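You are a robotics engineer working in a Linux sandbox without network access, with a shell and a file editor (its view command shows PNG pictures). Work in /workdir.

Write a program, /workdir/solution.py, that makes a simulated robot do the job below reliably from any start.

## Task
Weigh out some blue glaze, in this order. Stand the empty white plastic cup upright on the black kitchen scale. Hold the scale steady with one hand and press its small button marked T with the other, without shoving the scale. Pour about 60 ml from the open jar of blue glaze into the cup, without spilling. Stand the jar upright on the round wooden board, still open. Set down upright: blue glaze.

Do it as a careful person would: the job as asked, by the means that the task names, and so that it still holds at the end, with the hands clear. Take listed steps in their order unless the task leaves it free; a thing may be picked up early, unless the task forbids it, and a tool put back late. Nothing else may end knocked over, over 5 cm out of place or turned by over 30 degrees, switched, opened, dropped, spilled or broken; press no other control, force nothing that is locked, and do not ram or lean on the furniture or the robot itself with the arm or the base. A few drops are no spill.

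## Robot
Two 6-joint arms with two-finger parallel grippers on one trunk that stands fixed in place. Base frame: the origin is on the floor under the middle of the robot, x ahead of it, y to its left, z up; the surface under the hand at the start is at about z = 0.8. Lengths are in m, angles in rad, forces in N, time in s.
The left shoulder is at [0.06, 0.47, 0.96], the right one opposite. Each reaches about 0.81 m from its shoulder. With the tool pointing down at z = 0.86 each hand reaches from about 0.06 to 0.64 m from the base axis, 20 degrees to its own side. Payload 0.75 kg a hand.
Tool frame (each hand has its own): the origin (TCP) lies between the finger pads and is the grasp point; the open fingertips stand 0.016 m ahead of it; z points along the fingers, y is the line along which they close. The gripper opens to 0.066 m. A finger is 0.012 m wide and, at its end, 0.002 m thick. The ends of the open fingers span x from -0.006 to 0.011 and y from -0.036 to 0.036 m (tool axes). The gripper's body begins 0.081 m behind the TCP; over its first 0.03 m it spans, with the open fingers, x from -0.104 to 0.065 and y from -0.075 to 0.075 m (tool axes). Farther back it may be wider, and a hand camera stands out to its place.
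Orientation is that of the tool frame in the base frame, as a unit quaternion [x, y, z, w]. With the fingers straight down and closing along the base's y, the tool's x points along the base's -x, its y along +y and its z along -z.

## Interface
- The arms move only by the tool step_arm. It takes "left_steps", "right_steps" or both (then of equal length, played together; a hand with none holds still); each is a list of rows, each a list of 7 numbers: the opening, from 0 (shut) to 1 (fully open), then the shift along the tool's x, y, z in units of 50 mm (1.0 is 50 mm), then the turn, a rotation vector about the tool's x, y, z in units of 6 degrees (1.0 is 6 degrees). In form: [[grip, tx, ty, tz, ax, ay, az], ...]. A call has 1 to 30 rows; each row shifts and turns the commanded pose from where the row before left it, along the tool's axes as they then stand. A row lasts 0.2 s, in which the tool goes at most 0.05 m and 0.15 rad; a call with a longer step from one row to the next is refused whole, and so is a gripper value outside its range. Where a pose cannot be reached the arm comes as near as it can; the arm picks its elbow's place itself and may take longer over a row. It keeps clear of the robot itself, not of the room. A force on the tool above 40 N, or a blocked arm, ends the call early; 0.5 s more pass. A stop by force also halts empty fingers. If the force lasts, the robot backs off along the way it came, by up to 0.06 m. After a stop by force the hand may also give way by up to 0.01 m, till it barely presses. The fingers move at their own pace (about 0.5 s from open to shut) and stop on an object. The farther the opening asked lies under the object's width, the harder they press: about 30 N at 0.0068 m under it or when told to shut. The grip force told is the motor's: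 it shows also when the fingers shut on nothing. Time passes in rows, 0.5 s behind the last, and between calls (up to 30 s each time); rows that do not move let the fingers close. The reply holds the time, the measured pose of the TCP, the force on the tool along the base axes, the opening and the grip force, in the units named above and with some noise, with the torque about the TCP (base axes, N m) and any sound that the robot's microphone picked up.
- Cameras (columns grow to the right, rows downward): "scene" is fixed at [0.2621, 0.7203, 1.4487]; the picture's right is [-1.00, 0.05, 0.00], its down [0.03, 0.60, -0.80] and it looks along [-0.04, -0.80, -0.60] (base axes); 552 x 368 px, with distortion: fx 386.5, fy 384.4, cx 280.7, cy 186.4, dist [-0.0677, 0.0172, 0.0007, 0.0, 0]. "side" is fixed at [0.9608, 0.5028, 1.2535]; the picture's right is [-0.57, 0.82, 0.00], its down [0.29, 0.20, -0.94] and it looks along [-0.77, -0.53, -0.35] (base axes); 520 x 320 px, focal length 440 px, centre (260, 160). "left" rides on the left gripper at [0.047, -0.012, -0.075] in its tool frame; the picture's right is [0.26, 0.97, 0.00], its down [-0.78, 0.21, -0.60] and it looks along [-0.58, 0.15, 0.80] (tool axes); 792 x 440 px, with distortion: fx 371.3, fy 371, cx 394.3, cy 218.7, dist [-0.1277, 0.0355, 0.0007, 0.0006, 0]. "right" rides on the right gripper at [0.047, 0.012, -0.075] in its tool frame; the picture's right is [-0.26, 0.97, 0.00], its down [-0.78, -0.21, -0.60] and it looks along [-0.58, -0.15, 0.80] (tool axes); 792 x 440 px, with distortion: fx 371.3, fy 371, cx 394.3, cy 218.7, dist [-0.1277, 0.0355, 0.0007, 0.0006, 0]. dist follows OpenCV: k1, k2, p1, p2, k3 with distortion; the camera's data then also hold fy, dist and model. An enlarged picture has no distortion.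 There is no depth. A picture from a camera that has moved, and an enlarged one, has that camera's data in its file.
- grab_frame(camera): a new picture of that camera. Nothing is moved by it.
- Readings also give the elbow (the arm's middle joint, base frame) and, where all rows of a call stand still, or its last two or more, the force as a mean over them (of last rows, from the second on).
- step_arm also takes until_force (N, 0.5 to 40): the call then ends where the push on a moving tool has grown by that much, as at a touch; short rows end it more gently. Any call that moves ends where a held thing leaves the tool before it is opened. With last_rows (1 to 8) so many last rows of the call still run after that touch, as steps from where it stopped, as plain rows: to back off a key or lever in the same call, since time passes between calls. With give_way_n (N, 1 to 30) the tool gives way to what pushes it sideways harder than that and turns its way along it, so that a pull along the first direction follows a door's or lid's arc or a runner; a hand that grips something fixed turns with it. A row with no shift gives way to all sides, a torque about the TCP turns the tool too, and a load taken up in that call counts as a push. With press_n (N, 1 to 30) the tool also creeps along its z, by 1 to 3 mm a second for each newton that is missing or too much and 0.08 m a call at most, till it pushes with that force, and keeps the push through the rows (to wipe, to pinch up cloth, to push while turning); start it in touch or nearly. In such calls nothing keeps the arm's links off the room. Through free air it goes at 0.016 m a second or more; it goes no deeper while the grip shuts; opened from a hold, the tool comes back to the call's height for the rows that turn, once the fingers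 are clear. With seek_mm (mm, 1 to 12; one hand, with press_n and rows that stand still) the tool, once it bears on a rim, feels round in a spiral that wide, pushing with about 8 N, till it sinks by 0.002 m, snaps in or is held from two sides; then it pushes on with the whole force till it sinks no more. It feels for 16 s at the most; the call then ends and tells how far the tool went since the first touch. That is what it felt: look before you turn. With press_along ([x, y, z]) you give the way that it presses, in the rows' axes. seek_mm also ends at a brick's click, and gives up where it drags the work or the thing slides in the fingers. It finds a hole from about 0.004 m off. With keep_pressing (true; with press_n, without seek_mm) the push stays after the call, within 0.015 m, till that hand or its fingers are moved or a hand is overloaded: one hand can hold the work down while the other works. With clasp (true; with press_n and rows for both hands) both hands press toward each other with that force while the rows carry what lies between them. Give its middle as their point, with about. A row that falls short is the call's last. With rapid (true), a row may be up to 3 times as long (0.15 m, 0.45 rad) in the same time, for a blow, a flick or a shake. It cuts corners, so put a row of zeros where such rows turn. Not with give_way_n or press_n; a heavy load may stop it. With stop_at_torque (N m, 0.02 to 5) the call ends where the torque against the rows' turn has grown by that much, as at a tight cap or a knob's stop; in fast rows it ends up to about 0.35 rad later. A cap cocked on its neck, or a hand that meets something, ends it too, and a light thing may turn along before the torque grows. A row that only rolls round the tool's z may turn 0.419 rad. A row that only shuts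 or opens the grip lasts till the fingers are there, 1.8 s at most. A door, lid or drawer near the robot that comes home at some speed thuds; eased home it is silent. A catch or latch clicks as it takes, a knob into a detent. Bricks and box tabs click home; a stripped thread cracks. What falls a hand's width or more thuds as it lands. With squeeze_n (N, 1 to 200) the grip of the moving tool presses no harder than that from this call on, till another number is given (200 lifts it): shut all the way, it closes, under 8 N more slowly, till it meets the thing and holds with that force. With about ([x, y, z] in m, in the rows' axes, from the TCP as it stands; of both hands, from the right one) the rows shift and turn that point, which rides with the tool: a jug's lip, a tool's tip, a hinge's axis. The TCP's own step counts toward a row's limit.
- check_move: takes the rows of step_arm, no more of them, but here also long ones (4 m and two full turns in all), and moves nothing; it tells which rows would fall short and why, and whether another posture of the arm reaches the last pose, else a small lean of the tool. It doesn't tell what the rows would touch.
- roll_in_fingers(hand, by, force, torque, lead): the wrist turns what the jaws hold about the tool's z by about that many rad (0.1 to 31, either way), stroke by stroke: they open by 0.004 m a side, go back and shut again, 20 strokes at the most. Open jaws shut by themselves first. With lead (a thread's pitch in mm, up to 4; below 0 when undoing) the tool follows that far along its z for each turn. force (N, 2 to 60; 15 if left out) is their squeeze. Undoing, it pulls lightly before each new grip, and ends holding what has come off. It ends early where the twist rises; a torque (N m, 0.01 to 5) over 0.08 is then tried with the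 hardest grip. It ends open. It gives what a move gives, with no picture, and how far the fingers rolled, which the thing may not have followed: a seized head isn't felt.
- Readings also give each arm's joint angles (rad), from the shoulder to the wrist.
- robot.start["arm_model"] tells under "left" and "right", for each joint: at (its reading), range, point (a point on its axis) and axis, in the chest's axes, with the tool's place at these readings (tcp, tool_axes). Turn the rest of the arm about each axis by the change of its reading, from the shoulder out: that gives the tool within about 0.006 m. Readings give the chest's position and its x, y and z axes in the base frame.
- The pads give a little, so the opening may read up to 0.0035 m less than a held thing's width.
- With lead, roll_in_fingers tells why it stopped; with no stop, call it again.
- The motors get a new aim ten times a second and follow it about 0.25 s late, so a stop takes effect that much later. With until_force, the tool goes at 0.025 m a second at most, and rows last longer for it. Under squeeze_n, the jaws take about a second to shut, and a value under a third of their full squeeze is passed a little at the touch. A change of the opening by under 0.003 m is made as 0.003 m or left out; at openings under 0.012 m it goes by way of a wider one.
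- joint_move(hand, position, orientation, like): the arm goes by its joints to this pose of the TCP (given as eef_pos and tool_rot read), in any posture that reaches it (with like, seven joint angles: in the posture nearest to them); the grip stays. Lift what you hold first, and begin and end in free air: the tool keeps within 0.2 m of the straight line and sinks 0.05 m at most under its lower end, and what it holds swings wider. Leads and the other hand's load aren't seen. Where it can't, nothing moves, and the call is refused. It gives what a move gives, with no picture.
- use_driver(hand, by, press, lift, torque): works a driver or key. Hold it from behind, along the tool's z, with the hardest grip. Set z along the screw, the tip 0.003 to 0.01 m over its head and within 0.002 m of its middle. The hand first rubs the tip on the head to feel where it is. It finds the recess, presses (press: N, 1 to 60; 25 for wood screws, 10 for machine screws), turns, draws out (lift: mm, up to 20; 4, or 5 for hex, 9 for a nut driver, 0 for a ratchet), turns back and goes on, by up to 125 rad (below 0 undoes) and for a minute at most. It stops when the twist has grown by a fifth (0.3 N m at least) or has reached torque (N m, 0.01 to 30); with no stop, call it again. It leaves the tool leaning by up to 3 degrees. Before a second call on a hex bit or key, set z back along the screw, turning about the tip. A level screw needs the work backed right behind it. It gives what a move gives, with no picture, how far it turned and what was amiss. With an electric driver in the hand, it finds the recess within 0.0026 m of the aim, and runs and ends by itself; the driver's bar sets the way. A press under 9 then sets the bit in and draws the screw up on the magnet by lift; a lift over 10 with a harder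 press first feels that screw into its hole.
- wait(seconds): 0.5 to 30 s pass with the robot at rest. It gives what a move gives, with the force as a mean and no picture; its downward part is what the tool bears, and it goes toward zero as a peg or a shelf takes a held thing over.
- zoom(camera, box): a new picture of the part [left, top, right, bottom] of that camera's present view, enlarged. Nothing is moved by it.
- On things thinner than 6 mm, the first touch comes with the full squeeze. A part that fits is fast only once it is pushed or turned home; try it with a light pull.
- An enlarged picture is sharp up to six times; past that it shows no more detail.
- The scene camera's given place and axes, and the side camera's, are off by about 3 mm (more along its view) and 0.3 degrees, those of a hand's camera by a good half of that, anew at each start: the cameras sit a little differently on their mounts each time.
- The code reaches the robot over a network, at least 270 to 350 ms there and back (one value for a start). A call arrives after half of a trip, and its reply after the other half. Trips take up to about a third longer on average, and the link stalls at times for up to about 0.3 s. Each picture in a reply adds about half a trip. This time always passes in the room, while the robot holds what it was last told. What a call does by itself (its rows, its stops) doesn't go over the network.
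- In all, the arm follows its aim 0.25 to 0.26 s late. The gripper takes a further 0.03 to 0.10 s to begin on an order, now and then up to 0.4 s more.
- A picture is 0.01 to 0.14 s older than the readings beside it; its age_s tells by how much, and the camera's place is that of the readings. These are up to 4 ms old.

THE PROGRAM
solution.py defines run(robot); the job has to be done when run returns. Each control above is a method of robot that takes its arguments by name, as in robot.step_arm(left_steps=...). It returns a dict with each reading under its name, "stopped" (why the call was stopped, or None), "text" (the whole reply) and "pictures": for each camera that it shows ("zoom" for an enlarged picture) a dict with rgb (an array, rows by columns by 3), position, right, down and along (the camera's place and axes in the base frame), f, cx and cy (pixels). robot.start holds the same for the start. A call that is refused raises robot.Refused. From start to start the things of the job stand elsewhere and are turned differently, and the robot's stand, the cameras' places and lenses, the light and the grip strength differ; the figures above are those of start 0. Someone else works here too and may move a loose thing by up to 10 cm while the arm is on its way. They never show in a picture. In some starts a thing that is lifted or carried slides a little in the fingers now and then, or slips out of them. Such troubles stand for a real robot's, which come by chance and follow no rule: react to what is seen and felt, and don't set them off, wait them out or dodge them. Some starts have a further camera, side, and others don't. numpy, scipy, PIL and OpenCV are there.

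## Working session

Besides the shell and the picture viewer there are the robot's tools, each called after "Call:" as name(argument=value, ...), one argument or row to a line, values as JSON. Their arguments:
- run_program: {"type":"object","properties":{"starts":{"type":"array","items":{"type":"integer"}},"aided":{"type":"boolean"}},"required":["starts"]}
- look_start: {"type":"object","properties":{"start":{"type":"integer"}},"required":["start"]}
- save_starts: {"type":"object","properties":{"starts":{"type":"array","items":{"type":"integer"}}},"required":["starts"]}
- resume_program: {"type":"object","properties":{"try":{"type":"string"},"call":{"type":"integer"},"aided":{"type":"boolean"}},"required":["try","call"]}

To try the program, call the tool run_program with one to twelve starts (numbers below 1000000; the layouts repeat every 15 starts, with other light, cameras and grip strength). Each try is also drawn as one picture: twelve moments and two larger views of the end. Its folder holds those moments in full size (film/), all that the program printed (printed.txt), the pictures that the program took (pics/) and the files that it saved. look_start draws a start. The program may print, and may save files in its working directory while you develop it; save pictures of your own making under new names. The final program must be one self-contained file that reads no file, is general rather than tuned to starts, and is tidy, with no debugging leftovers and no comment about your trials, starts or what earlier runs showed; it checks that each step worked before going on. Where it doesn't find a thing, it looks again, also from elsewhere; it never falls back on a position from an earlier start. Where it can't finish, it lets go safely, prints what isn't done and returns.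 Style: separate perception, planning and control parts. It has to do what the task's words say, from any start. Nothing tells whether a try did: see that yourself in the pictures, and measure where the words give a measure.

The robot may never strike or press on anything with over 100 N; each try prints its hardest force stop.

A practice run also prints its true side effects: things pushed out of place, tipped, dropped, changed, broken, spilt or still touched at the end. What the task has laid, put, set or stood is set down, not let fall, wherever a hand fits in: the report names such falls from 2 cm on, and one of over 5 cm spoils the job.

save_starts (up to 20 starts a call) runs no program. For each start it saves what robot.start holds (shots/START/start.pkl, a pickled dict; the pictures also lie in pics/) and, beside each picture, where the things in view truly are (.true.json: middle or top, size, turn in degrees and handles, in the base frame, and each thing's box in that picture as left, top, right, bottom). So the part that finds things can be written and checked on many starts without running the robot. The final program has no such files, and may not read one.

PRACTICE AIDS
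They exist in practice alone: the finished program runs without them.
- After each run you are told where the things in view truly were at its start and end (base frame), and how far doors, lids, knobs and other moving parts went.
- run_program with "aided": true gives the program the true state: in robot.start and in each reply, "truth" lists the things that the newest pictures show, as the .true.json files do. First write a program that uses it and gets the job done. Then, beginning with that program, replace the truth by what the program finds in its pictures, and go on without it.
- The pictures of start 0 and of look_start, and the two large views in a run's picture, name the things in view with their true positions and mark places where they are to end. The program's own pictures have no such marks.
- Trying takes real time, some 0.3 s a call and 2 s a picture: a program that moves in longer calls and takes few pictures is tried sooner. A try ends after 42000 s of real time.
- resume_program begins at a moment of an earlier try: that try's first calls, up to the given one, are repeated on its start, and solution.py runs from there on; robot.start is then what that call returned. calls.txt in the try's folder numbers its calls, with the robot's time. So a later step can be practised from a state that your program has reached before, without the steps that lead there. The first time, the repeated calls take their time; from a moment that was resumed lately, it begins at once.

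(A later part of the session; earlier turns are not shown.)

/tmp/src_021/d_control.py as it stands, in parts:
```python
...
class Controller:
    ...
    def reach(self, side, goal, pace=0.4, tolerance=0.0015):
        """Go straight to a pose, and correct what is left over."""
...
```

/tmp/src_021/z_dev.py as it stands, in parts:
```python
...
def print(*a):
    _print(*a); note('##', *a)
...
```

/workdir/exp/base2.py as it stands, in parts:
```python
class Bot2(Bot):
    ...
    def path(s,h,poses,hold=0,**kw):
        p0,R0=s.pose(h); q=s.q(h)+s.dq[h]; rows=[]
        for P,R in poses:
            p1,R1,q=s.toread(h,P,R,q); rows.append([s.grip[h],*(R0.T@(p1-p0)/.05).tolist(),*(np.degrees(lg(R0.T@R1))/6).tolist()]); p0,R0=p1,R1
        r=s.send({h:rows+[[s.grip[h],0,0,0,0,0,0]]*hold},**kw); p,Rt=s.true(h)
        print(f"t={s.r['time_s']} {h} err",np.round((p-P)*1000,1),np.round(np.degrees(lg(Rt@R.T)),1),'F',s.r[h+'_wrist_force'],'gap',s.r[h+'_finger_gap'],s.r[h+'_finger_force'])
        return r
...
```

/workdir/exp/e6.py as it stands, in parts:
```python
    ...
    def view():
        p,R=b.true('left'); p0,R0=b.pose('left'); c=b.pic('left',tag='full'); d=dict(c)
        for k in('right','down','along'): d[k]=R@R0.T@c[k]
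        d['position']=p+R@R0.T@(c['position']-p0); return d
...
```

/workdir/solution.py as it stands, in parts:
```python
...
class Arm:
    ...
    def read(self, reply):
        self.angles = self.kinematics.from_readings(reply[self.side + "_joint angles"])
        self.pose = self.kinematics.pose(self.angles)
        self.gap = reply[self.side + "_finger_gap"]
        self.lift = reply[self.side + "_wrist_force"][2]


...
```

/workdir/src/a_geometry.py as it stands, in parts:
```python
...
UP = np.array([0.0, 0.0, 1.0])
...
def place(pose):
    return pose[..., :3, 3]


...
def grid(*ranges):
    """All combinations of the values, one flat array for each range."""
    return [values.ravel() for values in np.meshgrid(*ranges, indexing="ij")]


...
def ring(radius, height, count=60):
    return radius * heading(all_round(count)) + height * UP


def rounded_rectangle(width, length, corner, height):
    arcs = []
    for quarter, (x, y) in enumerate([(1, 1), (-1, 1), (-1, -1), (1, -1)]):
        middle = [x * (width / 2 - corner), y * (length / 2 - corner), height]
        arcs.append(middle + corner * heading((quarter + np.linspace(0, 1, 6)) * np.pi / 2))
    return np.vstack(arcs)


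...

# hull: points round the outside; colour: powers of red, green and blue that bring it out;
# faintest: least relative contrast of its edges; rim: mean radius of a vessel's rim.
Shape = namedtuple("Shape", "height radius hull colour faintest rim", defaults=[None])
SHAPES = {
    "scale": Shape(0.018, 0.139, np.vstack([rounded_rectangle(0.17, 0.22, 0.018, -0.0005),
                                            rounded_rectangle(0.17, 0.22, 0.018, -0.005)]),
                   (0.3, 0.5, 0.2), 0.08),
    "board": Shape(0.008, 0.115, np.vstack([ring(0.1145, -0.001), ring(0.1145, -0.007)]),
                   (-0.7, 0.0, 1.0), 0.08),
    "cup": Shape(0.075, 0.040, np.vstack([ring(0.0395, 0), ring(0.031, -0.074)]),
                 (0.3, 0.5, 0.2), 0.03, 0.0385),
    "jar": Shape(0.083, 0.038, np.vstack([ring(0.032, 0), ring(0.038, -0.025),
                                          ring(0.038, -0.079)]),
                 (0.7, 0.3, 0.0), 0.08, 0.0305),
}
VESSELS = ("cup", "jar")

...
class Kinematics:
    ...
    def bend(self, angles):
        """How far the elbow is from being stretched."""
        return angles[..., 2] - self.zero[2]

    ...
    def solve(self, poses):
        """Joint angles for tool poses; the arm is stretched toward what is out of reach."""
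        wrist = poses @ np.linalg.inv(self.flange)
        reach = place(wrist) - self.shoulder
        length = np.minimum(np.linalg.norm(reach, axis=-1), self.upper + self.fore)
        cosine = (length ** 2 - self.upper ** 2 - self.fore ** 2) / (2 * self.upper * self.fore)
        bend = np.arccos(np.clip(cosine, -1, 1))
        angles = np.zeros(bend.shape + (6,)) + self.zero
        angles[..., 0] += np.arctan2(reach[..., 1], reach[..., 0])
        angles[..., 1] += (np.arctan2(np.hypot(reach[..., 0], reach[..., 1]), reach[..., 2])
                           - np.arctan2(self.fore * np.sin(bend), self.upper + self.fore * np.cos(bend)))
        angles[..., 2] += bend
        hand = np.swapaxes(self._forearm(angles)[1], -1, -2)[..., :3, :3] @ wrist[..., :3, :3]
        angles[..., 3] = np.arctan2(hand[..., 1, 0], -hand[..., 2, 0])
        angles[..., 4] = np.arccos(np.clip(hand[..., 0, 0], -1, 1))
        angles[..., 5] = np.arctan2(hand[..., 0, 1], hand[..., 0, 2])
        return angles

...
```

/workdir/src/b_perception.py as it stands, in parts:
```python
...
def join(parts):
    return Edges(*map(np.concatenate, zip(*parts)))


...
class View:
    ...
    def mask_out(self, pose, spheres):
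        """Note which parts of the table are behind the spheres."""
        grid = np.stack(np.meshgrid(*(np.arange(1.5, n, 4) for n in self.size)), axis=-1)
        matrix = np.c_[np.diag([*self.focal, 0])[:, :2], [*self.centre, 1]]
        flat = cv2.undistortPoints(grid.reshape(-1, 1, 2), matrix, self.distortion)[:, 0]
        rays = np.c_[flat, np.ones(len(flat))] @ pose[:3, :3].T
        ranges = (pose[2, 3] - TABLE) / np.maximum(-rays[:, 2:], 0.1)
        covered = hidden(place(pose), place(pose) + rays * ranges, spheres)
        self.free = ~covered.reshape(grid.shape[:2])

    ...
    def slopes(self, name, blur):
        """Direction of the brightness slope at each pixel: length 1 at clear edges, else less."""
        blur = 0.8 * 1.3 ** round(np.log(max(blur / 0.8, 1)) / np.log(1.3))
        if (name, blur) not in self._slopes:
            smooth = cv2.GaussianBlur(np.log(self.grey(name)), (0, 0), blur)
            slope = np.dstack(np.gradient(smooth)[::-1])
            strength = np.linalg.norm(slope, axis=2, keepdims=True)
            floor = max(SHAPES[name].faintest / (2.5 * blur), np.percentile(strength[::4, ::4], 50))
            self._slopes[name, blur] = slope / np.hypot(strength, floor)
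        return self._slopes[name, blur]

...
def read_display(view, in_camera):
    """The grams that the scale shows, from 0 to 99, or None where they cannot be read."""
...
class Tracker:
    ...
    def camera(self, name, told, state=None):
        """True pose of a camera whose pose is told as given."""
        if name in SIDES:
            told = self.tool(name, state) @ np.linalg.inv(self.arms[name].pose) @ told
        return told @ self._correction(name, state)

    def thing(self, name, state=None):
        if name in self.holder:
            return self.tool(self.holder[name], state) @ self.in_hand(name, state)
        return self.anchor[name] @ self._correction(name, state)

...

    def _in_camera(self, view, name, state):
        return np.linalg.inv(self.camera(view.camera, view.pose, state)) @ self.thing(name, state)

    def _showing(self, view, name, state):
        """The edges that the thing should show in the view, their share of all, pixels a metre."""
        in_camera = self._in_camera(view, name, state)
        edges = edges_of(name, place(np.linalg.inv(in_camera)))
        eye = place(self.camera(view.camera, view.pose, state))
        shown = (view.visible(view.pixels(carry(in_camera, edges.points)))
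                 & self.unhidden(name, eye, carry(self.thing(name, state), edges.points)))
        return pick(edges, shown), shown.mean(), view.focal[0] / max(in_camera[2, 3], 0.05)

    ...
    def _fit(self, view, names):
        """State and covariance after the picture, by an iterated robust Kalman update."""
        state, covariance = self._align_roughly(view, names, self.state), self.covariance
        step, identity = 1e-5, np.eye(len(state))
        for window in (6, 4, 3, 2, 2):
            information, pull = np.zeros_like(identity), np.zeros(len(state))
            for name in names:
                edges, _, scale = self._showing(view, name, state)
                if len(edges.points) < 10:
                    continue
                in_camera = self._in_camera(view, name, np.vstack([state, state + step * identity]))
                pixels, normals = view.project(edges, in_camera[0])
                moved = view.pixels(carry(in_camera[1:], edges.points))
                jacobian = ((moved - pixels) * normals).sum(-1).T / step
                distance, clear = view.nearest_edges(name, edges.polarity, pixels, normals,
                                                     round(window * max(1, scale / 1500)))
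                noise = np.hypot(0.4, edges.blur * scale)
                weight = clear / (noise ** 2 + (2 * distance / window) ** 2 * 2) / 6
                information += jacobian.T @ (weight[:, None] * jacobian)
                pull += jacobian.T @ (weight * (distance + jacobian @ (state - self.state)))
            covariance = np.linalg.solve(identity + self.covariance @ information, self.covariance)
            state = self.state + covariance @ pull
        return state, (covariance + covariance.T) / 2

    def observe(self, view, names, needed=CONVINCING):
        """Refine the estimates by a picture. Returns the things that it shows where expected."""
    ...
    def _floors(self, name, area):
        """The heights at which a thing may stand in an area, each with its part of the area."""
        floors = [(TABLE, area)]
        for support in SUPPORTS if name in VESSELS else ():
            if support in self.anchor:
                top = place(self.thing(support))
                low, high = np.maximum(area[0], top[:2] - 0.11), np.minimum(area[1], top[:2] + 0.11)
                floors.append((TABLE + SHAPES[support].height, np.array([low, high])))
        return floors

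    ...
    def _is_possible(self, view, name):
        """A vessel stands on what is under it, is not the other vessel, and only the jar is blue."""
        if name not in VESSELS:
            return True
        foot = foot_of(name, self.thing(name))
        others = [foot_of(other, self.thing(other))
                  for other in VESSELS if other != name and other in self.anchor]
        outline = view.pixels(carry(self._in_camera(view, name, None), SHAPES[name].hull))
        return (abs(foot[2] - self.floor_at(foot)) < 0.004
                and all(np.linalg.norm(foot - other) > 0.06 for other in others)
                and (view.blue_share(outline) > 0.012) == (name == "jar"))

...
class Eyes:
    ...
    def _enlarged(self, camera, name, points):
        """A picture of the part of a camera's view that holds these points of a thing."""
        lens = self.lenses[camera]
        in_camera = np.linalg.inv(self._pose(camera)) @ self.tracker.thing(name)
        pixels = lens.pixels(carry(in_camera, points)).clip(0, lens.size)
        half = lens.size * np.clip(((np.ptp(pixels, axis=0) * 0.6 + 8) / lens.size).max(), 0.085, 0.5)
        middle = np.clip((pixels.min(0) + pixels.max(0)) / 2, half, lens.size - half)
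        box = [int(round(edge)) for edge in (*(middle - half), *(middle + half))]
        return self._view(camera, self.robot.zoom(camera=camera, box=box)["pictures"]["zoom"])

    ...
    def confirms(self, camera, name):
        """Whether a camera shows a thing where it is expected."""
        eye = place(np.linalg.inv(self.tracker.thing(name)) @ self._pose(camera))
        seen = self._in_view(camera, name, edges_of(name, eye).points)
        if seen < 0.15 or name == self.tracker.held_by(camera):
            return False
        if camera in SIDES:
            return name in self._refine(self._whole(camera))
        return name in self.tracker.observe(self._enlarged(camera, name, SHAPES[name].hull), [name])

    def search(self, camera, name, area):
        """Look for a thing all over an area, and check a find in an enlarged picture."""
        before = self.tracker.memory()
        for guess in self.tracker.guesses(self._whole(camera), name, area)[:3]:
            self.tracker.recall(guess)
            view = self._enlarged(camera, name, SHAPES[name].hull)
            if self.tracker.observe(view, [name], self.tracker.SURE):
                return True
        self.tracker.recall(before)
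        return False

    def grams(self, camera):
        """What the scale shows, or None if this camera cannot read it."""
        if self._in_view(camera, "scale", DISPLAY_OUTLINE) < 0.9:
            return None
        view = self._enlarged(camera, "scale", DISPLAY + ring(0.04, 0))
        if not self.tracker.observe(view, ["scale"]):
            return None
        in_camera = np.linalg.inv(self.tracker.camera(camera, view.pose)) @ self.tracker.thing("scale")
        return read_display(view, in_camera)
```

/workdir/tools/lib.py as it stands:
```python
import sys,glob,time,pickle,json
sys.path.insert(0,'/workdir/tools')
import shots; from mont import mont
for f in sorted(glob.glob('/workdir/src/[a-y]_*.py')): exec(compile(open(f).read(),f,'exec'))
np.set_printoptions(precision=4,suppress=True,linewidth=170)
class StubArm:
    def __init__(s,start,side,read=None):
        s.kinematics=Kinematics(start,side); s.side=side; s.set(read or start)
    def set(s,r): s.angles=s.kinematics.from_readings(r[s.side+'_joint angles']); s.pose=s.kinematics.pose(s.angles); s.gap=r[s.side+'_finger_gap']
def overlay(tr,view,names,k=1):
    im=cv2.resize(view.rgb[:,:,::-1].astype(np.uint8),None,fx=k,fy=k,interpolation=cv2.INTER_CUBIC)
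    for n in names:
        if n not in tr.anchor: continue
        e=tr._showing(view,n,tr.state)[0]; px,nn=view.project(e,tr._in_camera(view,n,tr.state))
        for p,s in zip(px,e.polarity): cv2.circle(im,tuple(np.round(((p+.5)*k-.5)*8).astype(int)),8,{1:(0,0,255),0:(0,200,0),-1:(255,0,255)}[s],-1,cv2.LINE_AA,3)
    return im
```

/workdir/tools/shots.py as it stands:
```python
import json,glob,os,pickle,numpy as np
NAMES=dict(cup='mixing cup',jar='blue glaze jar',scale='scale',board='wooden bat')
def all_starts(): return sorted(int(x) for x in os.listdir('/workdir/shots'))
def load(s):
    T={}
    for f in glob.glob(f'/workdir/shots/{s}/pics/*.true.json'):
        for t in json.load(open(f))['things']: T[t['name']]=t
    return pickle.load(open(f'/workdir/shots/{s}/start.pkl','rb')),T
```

View /workdir/view/a.png

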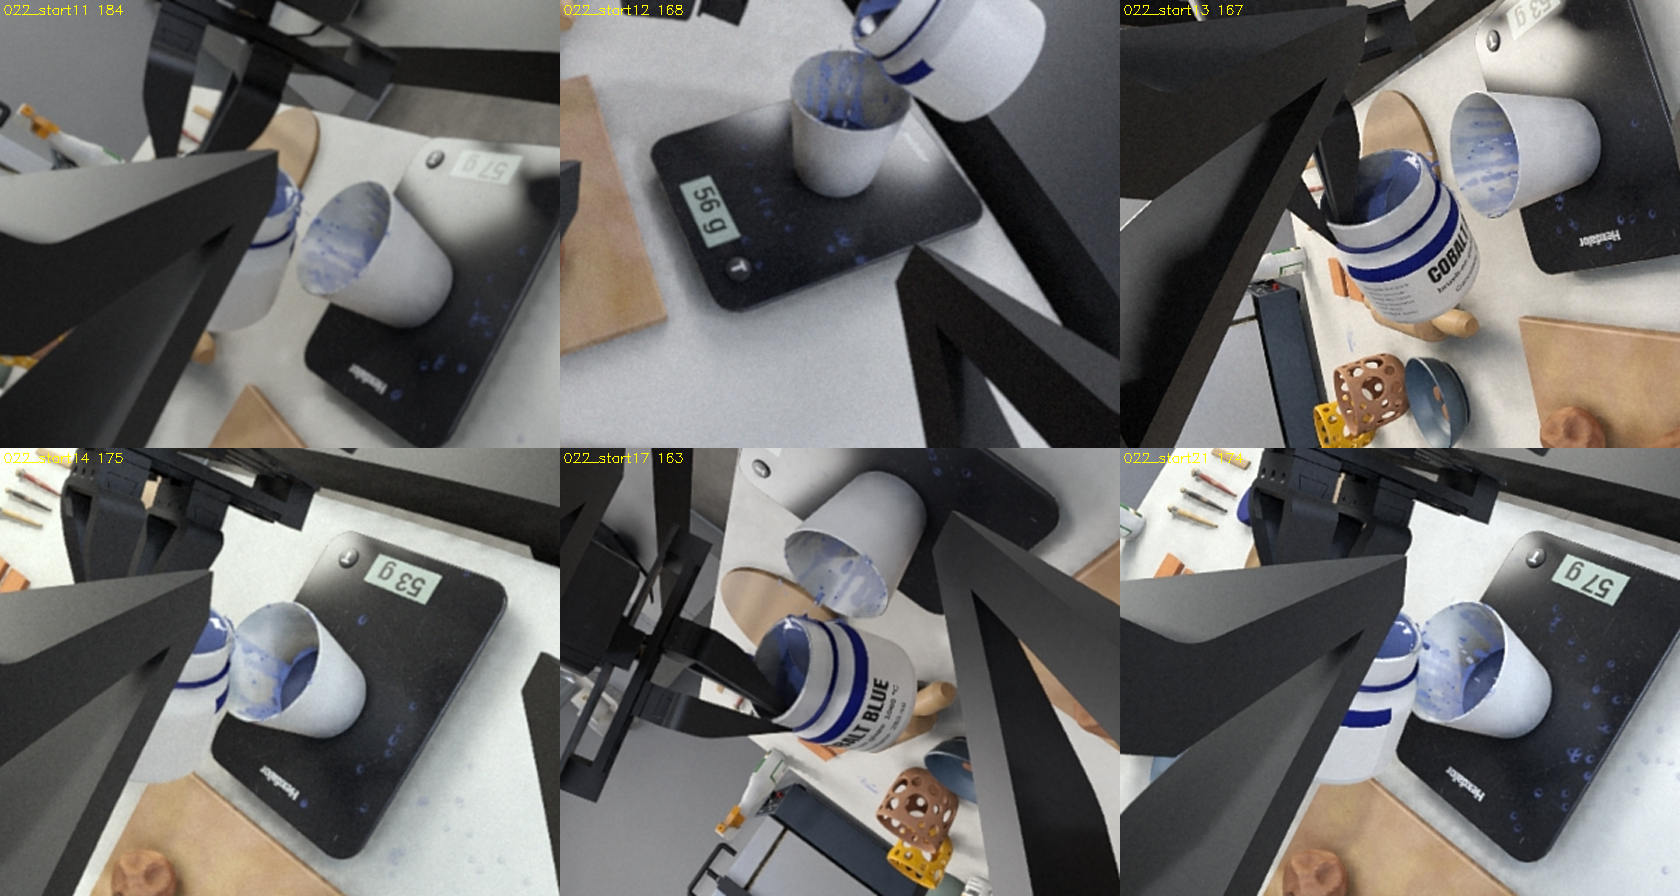

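```bash
cd /workdir && python3 - <<'E'
import pickle,glob,numpy as np,re
for d in sorted(glob.glob('runs/02[12]*')):
    D=pickle.load(open(d+'/log.pkl','rb')); out=[]
    for h in ('left','right'):
        shut=False; G=[]
        for name,kw,r in D['log']:
            if isinstance(r,str): continue
            if name=='step_arm' and h+'_steps' in kw:
                s=kw[h+'_steps'][-1][0]==0
                if shut and not s: out.append(f"{h[0]} n{len(G)} {min(G)*1e3:.1f}/{np.median(G)*1e3:.1f}/{max(G)*1e3:.1f} F{F:.0f}"); G=[]
                shut=s
            if shut and h+'_finger_gap' in r: G.append(r[h+'_finger_gap']); F=r[h+'_finger_force']
    print(d[5:],list(D['start']['pictures']).count('side'),' | '.join(out))
E
grep -n "Setback" -B14 -A12 runs/022_start11/out.txt | cut -c1-170
```

```text
021_start10 1 l n10 3.6/3.6/3.8 F12 | l n34 0.0/0.0/0.0 F26 | r n22 0.0/0.0/0.0 F25 | r n35 3.4/3.4/4.2 F33
021_start6 1 l n11 3.2/3.2/3.2 F12 | l n33 0.0/0.0/0.0 F18 | r n23 0.0/0.0/0.0 F20 | r n37 3.2/3.2/4.3 F26
021_start7 1 l n10 2.0/2.2/2.2 F13 | l n35 0.0/0.0/0.0 F25 | r n23 0.0/0.0/0.0 F26 | r n37 4.8/4.8/5.7 F34
021_start8 1 l n12 3.1/3.1/3.9 F11 | l n35 0.0/0.0/0.0 F15 | r n21 0.0/0.0/0.0 F15 | r n36 3.9/5.1/5.9 F21
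021_start9 1 l n11 2.3/2.3/2.5 F13 | l n34 0.0/0.0/0.0 F25 | r n23 0.0/0.0/0.0 F25 | r n34 3.5/3.5/3.9 F33
022_start11 1 l n8 3.5/3.5/3.8 F13 | l n36 0.0/0.0/0.0 F24 | r n23 0.0/0.0/0.0 F26 | r n35 4.8/4.8/5.8 F33
022_start12 1 l n10 3.6/3.6/3.9 F11 | l n30 0.0/0.0/0.0 F18 | r n24 0.0/0.0/0.0 F18 | r n36 4.6/4.9/5.6 F25
022_start13 1 l n10 2.4/2.4/2.6 F12 | l n34 0.0/0.0/0.0 F21 | r n23 0.0/0.0/0.0 F22 | r n32 3.1/3.4/3.8 F30
022_start14 1 l n12 2.2/2.2/2.5 F12 | l n35 0.0/0.0/0.0 F18 | r n23 0.0/0.0/0.0 F18 | r n33 5.0/5.0/5.6 F25
022_start17 1 l n10 3.2/3.2/3.4 F11 | l n34 0.0/0.0/0.0 F16 | r n23 0.0/0.0/0.0 F17 | r n35 3.6/3.7/4.4 F22
022_start21 1 l n11 3.5/3.5/3.8 F12 | l n35 0.0/0.0/0.0 F24 | r n23 0.0/0.0/0.0 F24 | r n34 3.2/3.2/4.2 F34
45-[32 t=80.1] observe sceneZ cup 0.74(2 7 -0)
46-[34 t=92.0] move right (240 -360 1080) lean 0 err (-2 -2 0) q (32 -29 114 -1 94 -7)
47-[35 t=92.0] observe sceneZ cup 0.75(2 7 -0)
48-[35 t=92.0] grasp ('cup', 'scale', False) left grip (-124 124 -7)
49-[36 t=94.5] grip left 0.03 -> 0.0301
50-[37 t=97.5] move left (368 269 943) lean 6 err (0 -3 -0) q (-28 4 108 -12 66 -29)
51-[38 t=97.5] observe left cup 0.76(3 6 -0)
52-[39 t=100.2] reach left (369 268 909) lean 6 err (-0.2 -0.6 -0.7) F 5.8 other 2.9 gap 0.0301
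53-[40 t=100.2] observe left cup! 0.01(-16 71 -0)
54-[41 t=100.2] observe sceneZ cup! 0.01(-16 71 -0)
55-[42 t=100.2] observe sideZ cup! -0.05(-16 71 -0)
56-[43 t=100.2] observe left cup! -0.01(-16 71 -0)
57-[44 t=100.2] observe sceneZ cup! 0.01(-16 71 -0)
58-[45 t=100.2] observe sideZ cup! -0.04(-16 71 -0)
59:## Setback: the cup is no longer where it was.
60-[46 t=106.9] reach left (369 267 970) lean 6 err (0.8 2.6 -2.1) F -8.7 other 0.3 gap 0.0301
61-[47 t=106.9] observe sceneZ scale 0.88(3 4 -1)
62-[48 t=106.9] observe sceneZ cup! 0.01(-16 71 -0)
63-[49 t=106.9] observe sideZ cup! -0.01(-16 71 -0)
64-[50 t=106.9] observe left cup! -0.10(-16 71 -0)
65-[51 t=106.9] observe sceneZ cup! 0.02(-16 71 -0)
66-[52 t=106.9] observe sideZ cup! -0.01(-16 71 -0)
67-[53 t=106.9] observe left cup! -0.08(-16 71 -0)
68-[54 t=106.9] guesses scene cup (420 145 875) (385 165 875) (360 115 875) (335 120 875) cpu 1.1
69-[55 t=106.9] observe sceneZ cup 0.78(5 5 -0)
70-[56 t=116.8] move left (240 360 1080) lean 0 err (-0 2 2) q (-29 -29 113 -6 96 2)
71-[57 t=116.8] observe sceneZ cup 0.76(5 5 -0)
```

```bash
cd /workdir && python3 - <<'E'
exec(open('tools/lib.py').read())
print([s for s in shots.all_starts() if 'side' not in shots.load(s)[0]['pictures']], len(shots.all_starts()))
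E
awk 'length>100{print FILENAME": "FNR": "length}' src/[a-y]_*.py | wc -l; python3 -m pyflakes solution.py 2>&1 | head; sed -n 1,40p src/b_perception.py | grep -n "def "
```

```text
[] 60
33
python3.13: No module named pyflakes
13:def pick(edges, which):
17:def join(parts):
21:def trace(loop, spacing, polarity, blur=0.0004):
33:def silhouette(hull, eye):
```

```bash
cd /workdir && python3 - <<'E'
import sys; sys.path.insert(0,'tools'); from ed import sub
sub('a_geometry.py',
('''# hull: points round the outside; colour: powers of red, green and blue that bring it out;
# faintest: least relative contrast of its edges; rim: mean radius of a vessel's rim.
Shape = namedtuple("Shape", "height radius hull colour faintest rim", defaults=[None])
SHAPES = {
    "scale": Shape(0.018, 0.139, np.vstack([rounded_rectangle(0.17, 0.22, 0.018, -0.0005),
                                            rounded_rectangle(0.17, 0.22, 0.018, -0.005)]),
                   (0.3, 0.5, 0.2), 0.08),
    "board": Shape(0.008, 0.115, np.vstack([ring(0.1145, -0.001), ring(0.1145, -0.007)]),
                   (-0.7, 0.0, 1.0), 0.08),
    "cup": Shape(0.075, 0.040, np.vstack([ring(0.0395, 0), ring(0.031, -0.074)]),
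                 (0.3, 0.5, 0.2), 0.03, 0.0385),
    "jar": Shape(0.083, 0.038, np.vstack([ring(0.032, 0), ring(0.038, -0.025),
                                          ring(0.038, -0.079)]),
                 (0.7, 0.3, 0.0), 0.08, 0.0305),
}
''','''# hull: points round the outside; colour: powers of red, green and blue that bring it out;
# faintest: least relative contrast of its edges; radius, rim: a vessel's widest and its rim's.
Shape = namedtuple("Shape", "height hull colour faintest radius rim", defaults=[None, None])
SCALE_TOP = rounded_rectangle(0.17, 0.22, 0.018, -0.0005)
SHAPES = {
    "scale": Shape(height=0.018, colour=(0.3, 0.5, 0.2), faintest=0.08,
                   hull=np.vstack([SCALE_TOP, SCALE_TOP - 0.0045 * UP])),
    "board": Shape(height=0.008, colour=(-0.7, 0.0, 1.0), faintest=0.08,
                   hull=np.vstack([ring(0.1145, -0.001), ring(0.1145, -0.007)])),
    "cup": Shape(height=0.075, colour=(0.3, 0.5, 0.2), faintest=0.03, radius=0.040, rim=0.0385,
                 hull=np.vstack([ring(0.0395, 0), ring(0.031, -0.074)])),
    "jar": Shape(height=0.083, colour=(0.7, 0.3, 0.0), faintest=0.08, radius=0.038, rim=0.0305,
                 hull=np.vstack([ring(0.032, 0), ring(0.038, -0.025), ring(0.038, -0.079)])),
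}
'''),
('''        angles = np.zeros(bend.shape + (6,)) + self.zero
        angles[..., 0] += np.arctan2(reach[..., 1], reach[..., 0])
        angles[..., 1] += (np.arctan2(np.hypot(reach[..., 0], reach[..., 1]), reach[..., 2])
                           - np.arctan2(self.fore * np.sin(bend), self.upper + self.fore * np.cos(bend)))
''','''        back = np.arctan2(self.fore * np.sin(bend), self.upper + self.fore * np.cos(bend))
        angles = np.zeros(bend.shape + (6,)) + self.zero
        angles[..., 0] += np.arctan2(reach[..., 1], reach[..., 0])
        angles[..., 1] += np.arctan2(np.hypot(reach[..., 0], reach[..., 1]), reach[..., 2]) - back
'''))
sub('b_perception.py',
('''        grid = np.stack(np.meshgrid(*(np.arange(1.5, n, 4) for n in self.size)), axis=-1)
''','''        cells = np.stack(np.meshgrid(*(np.arange(1.5, n, 4) for n in self.size)), axis=-1)
'''),('grid.reshape(-1, 1, 2), matrix','cells.reshape(-1, 1, 2), matrix'),('covered.reshape(grid.shape[:2])','covered.reshape(cells.shape[:2])'),
('''            floor = max(SHAPES[name].faintest / (2.5 * blur), np.percentile(strength[::4, ::4], 50))
''','''            floor = max(SHAPES[name].faintest / (2.5 * blur), np.median(strength[::4, ::4]))
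'''),
('''                top = place(self.thing(support))
                low, high = np.maximum(area[0], top[:2] - 0.11), np.minimum(area[1], top[:2] + 0.11)
''','''                middle = place(self.thing(support))[:2]
                low, high = np.maximum(area[0], middle - 0.11), np.minimum(area[1], middle + 0.11)
'''),
('''        """A vessel stands on what is under it, is not the other vessel, and only the jar is blue."""
''','''        """A vessel stands on what is under it, is not the other one, and only the jar is blue."""
'''),
('''        half = lens.size * np.clip(((np.ptp(pixels, axis=0) * 0.6 + 8) / lens.size).max(), 0.085, 0.5)
''','''        share = ((np.ptp(pixels, axis=0) * 0.6 + 8) / lens.size).max()
        half = lens.size * np.clip(share, 0.085, 0.5)
'''),
('''        return name in self.tracker.observe(self._enlarged(camera, name, SHAPES[name].hull), [name])
''','''        view = self._enlarged(camera, name, SHAPES[name].hull)
        return name in self.tracker.observe(view, [name])
'''),
('''        in_camera = np.linalg.inv(self.tracker.camera(camera, view.pose)) @ self.tracker.thing("scale")
        return read_display(view, in_camera)
''','''        return read_display(view, self.tracker.in_camera(view, "scale"))
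'''),
('''    def _in_camera(self, view, name, state):''','''    def in_camera(self, view, name, state=None):'''),
('self._in_camera(view, name, None)','self.in_camera(view, name)'),
('''                in_camera = self._in_camera(view, name, np.vstack([state, state + step * identity]))
''','''                in_camera = self.in_camera(view, name, np.vstack([state, state + step * identity]))
'''))
import re
s=open('src/b_perception.py').read().replace('self._in_camera(','self.in_camera('); open('src/b_perception.py','w').write(s)
import glob
for f in glob.glob('tools/*.py'):
    t=open(f).read()
    if '._in_camera(' in t: open(f,'w').write(t.replace('._in_camera(','.in_camera('))
E
awk 'length>100{print FILENAME": "FNR": "length}' src/[ab]_*.py; cat tools/tplan.py
```

```text
exec(open('/workdir/tools/lib.py').read())
class R: pass
def setup(s):
    st,T=shots.load(s); r=R(); r.start=st; job=Job(r)
    for n in SHAPES: t=T[shots.NAMES[n]]; job.tracker.stands_at(n,standing(n,t['centre'],t.get('yaw',0)*DEG))
    return job
def put(job,h,P,gap=None):
    a=job.arms[h]; a.angles=a.kinematics.solve(P); a.pose=a.kinematics.pose(a.angles)
    if gap is not None: a.gap=gap
_ch=cheapest; C=[]
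def cheapest(c,what,limit=6): C.append(f'{what.split()[0][:4]} {c.min():.1f}'); return _ch(c,what,limit)
def go(job,h,P,gap=None):
    if gap is not None: job.arms[h].gap=gap
    job.planner.route(h,P); put(job,h,P)
def sim(job,shake=lambda n:None):
    pl,tr=job.planner,job.tracker; L=lambda P:f'{180-tilt_of(P)/DEG:.0f}'
    def rest():
        for h in SIDES:
            if not tr.held_by(h): go(job,h,pl.resting(h))
    for h in SIDES:
        go(job,OTHER[h],pl.resting(OTHER[h])); sf=[]
        for k in range(4 if FULL else 0): go(job,h,pl.viewpoint(h,carry(tr.thing('scale'),SHAPES['scale'].hull[:24]),sf)); sf.append(tr.angles(h))
    def pick(n,sup):
        rest(); h,turn,grip=pl.grasp(n,sup,n=='jar'); P=tr.thing(n)@turn; go(job,h,raised(P@grip,HOVER),.03); put(job,h,P@grip,.003); tr.picked_up(n,h,P); put(job,h,raised(P@grip,.03)); C.append(f'<{h} {L(grip)}>'); return h,grip
    def down(n,sup,h,grip):
        rest(); P=tr.thing(sup)@pl.spot(n,sup); go(job,h,raised(P@grip,.03)); put(job,h,P@grip); tr.let_go(n); put(job,h,raised(P@grip,HOVER),.02)
    C.clear(); down('cup','scale',*pick('cup','scale')); rest()
    h,a,b=pl.tare(); C.append(f'<{h} {L(a)} {L(b)}>'); go(job,h,raised(tr.thing('scale')@a,HOVER),0); go(job,OTHER[h],raised(tr.thing('scale')@b,HOVER),0); go(job,OTHER[h],pl.resting(OTHER[h]))
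    h,grip=pick('jar','board'); az,sw=pl.pour(); C.append(f'<az {az/DEG:.0f}>')
    go(job,OTHER[h],pl.viewpoint(OTHER[h],np.vstack([carry(tr.thing("scale"), DISPLAY_OUTLINE),carry(tr.thing("cup"), ring(0.055, 0, 8))]),coming=sw),.066)
    go(job,h,raised(pouring(tr.thing('cup'),az,0.),.01)@grip); down('jar','board',h,grip); rest()
FULL=False
if __name__=='__main__':
  for s in range(15):
    t=time.time()
    try: sim(setup(s))
    except Trouble as e: C.append('TROUBLE '+str(e))
    print(s,f'{time.time()-t:.0f}s',*[c for c in C if not(c.startswith('move') and float(c[5:])<1)])
```

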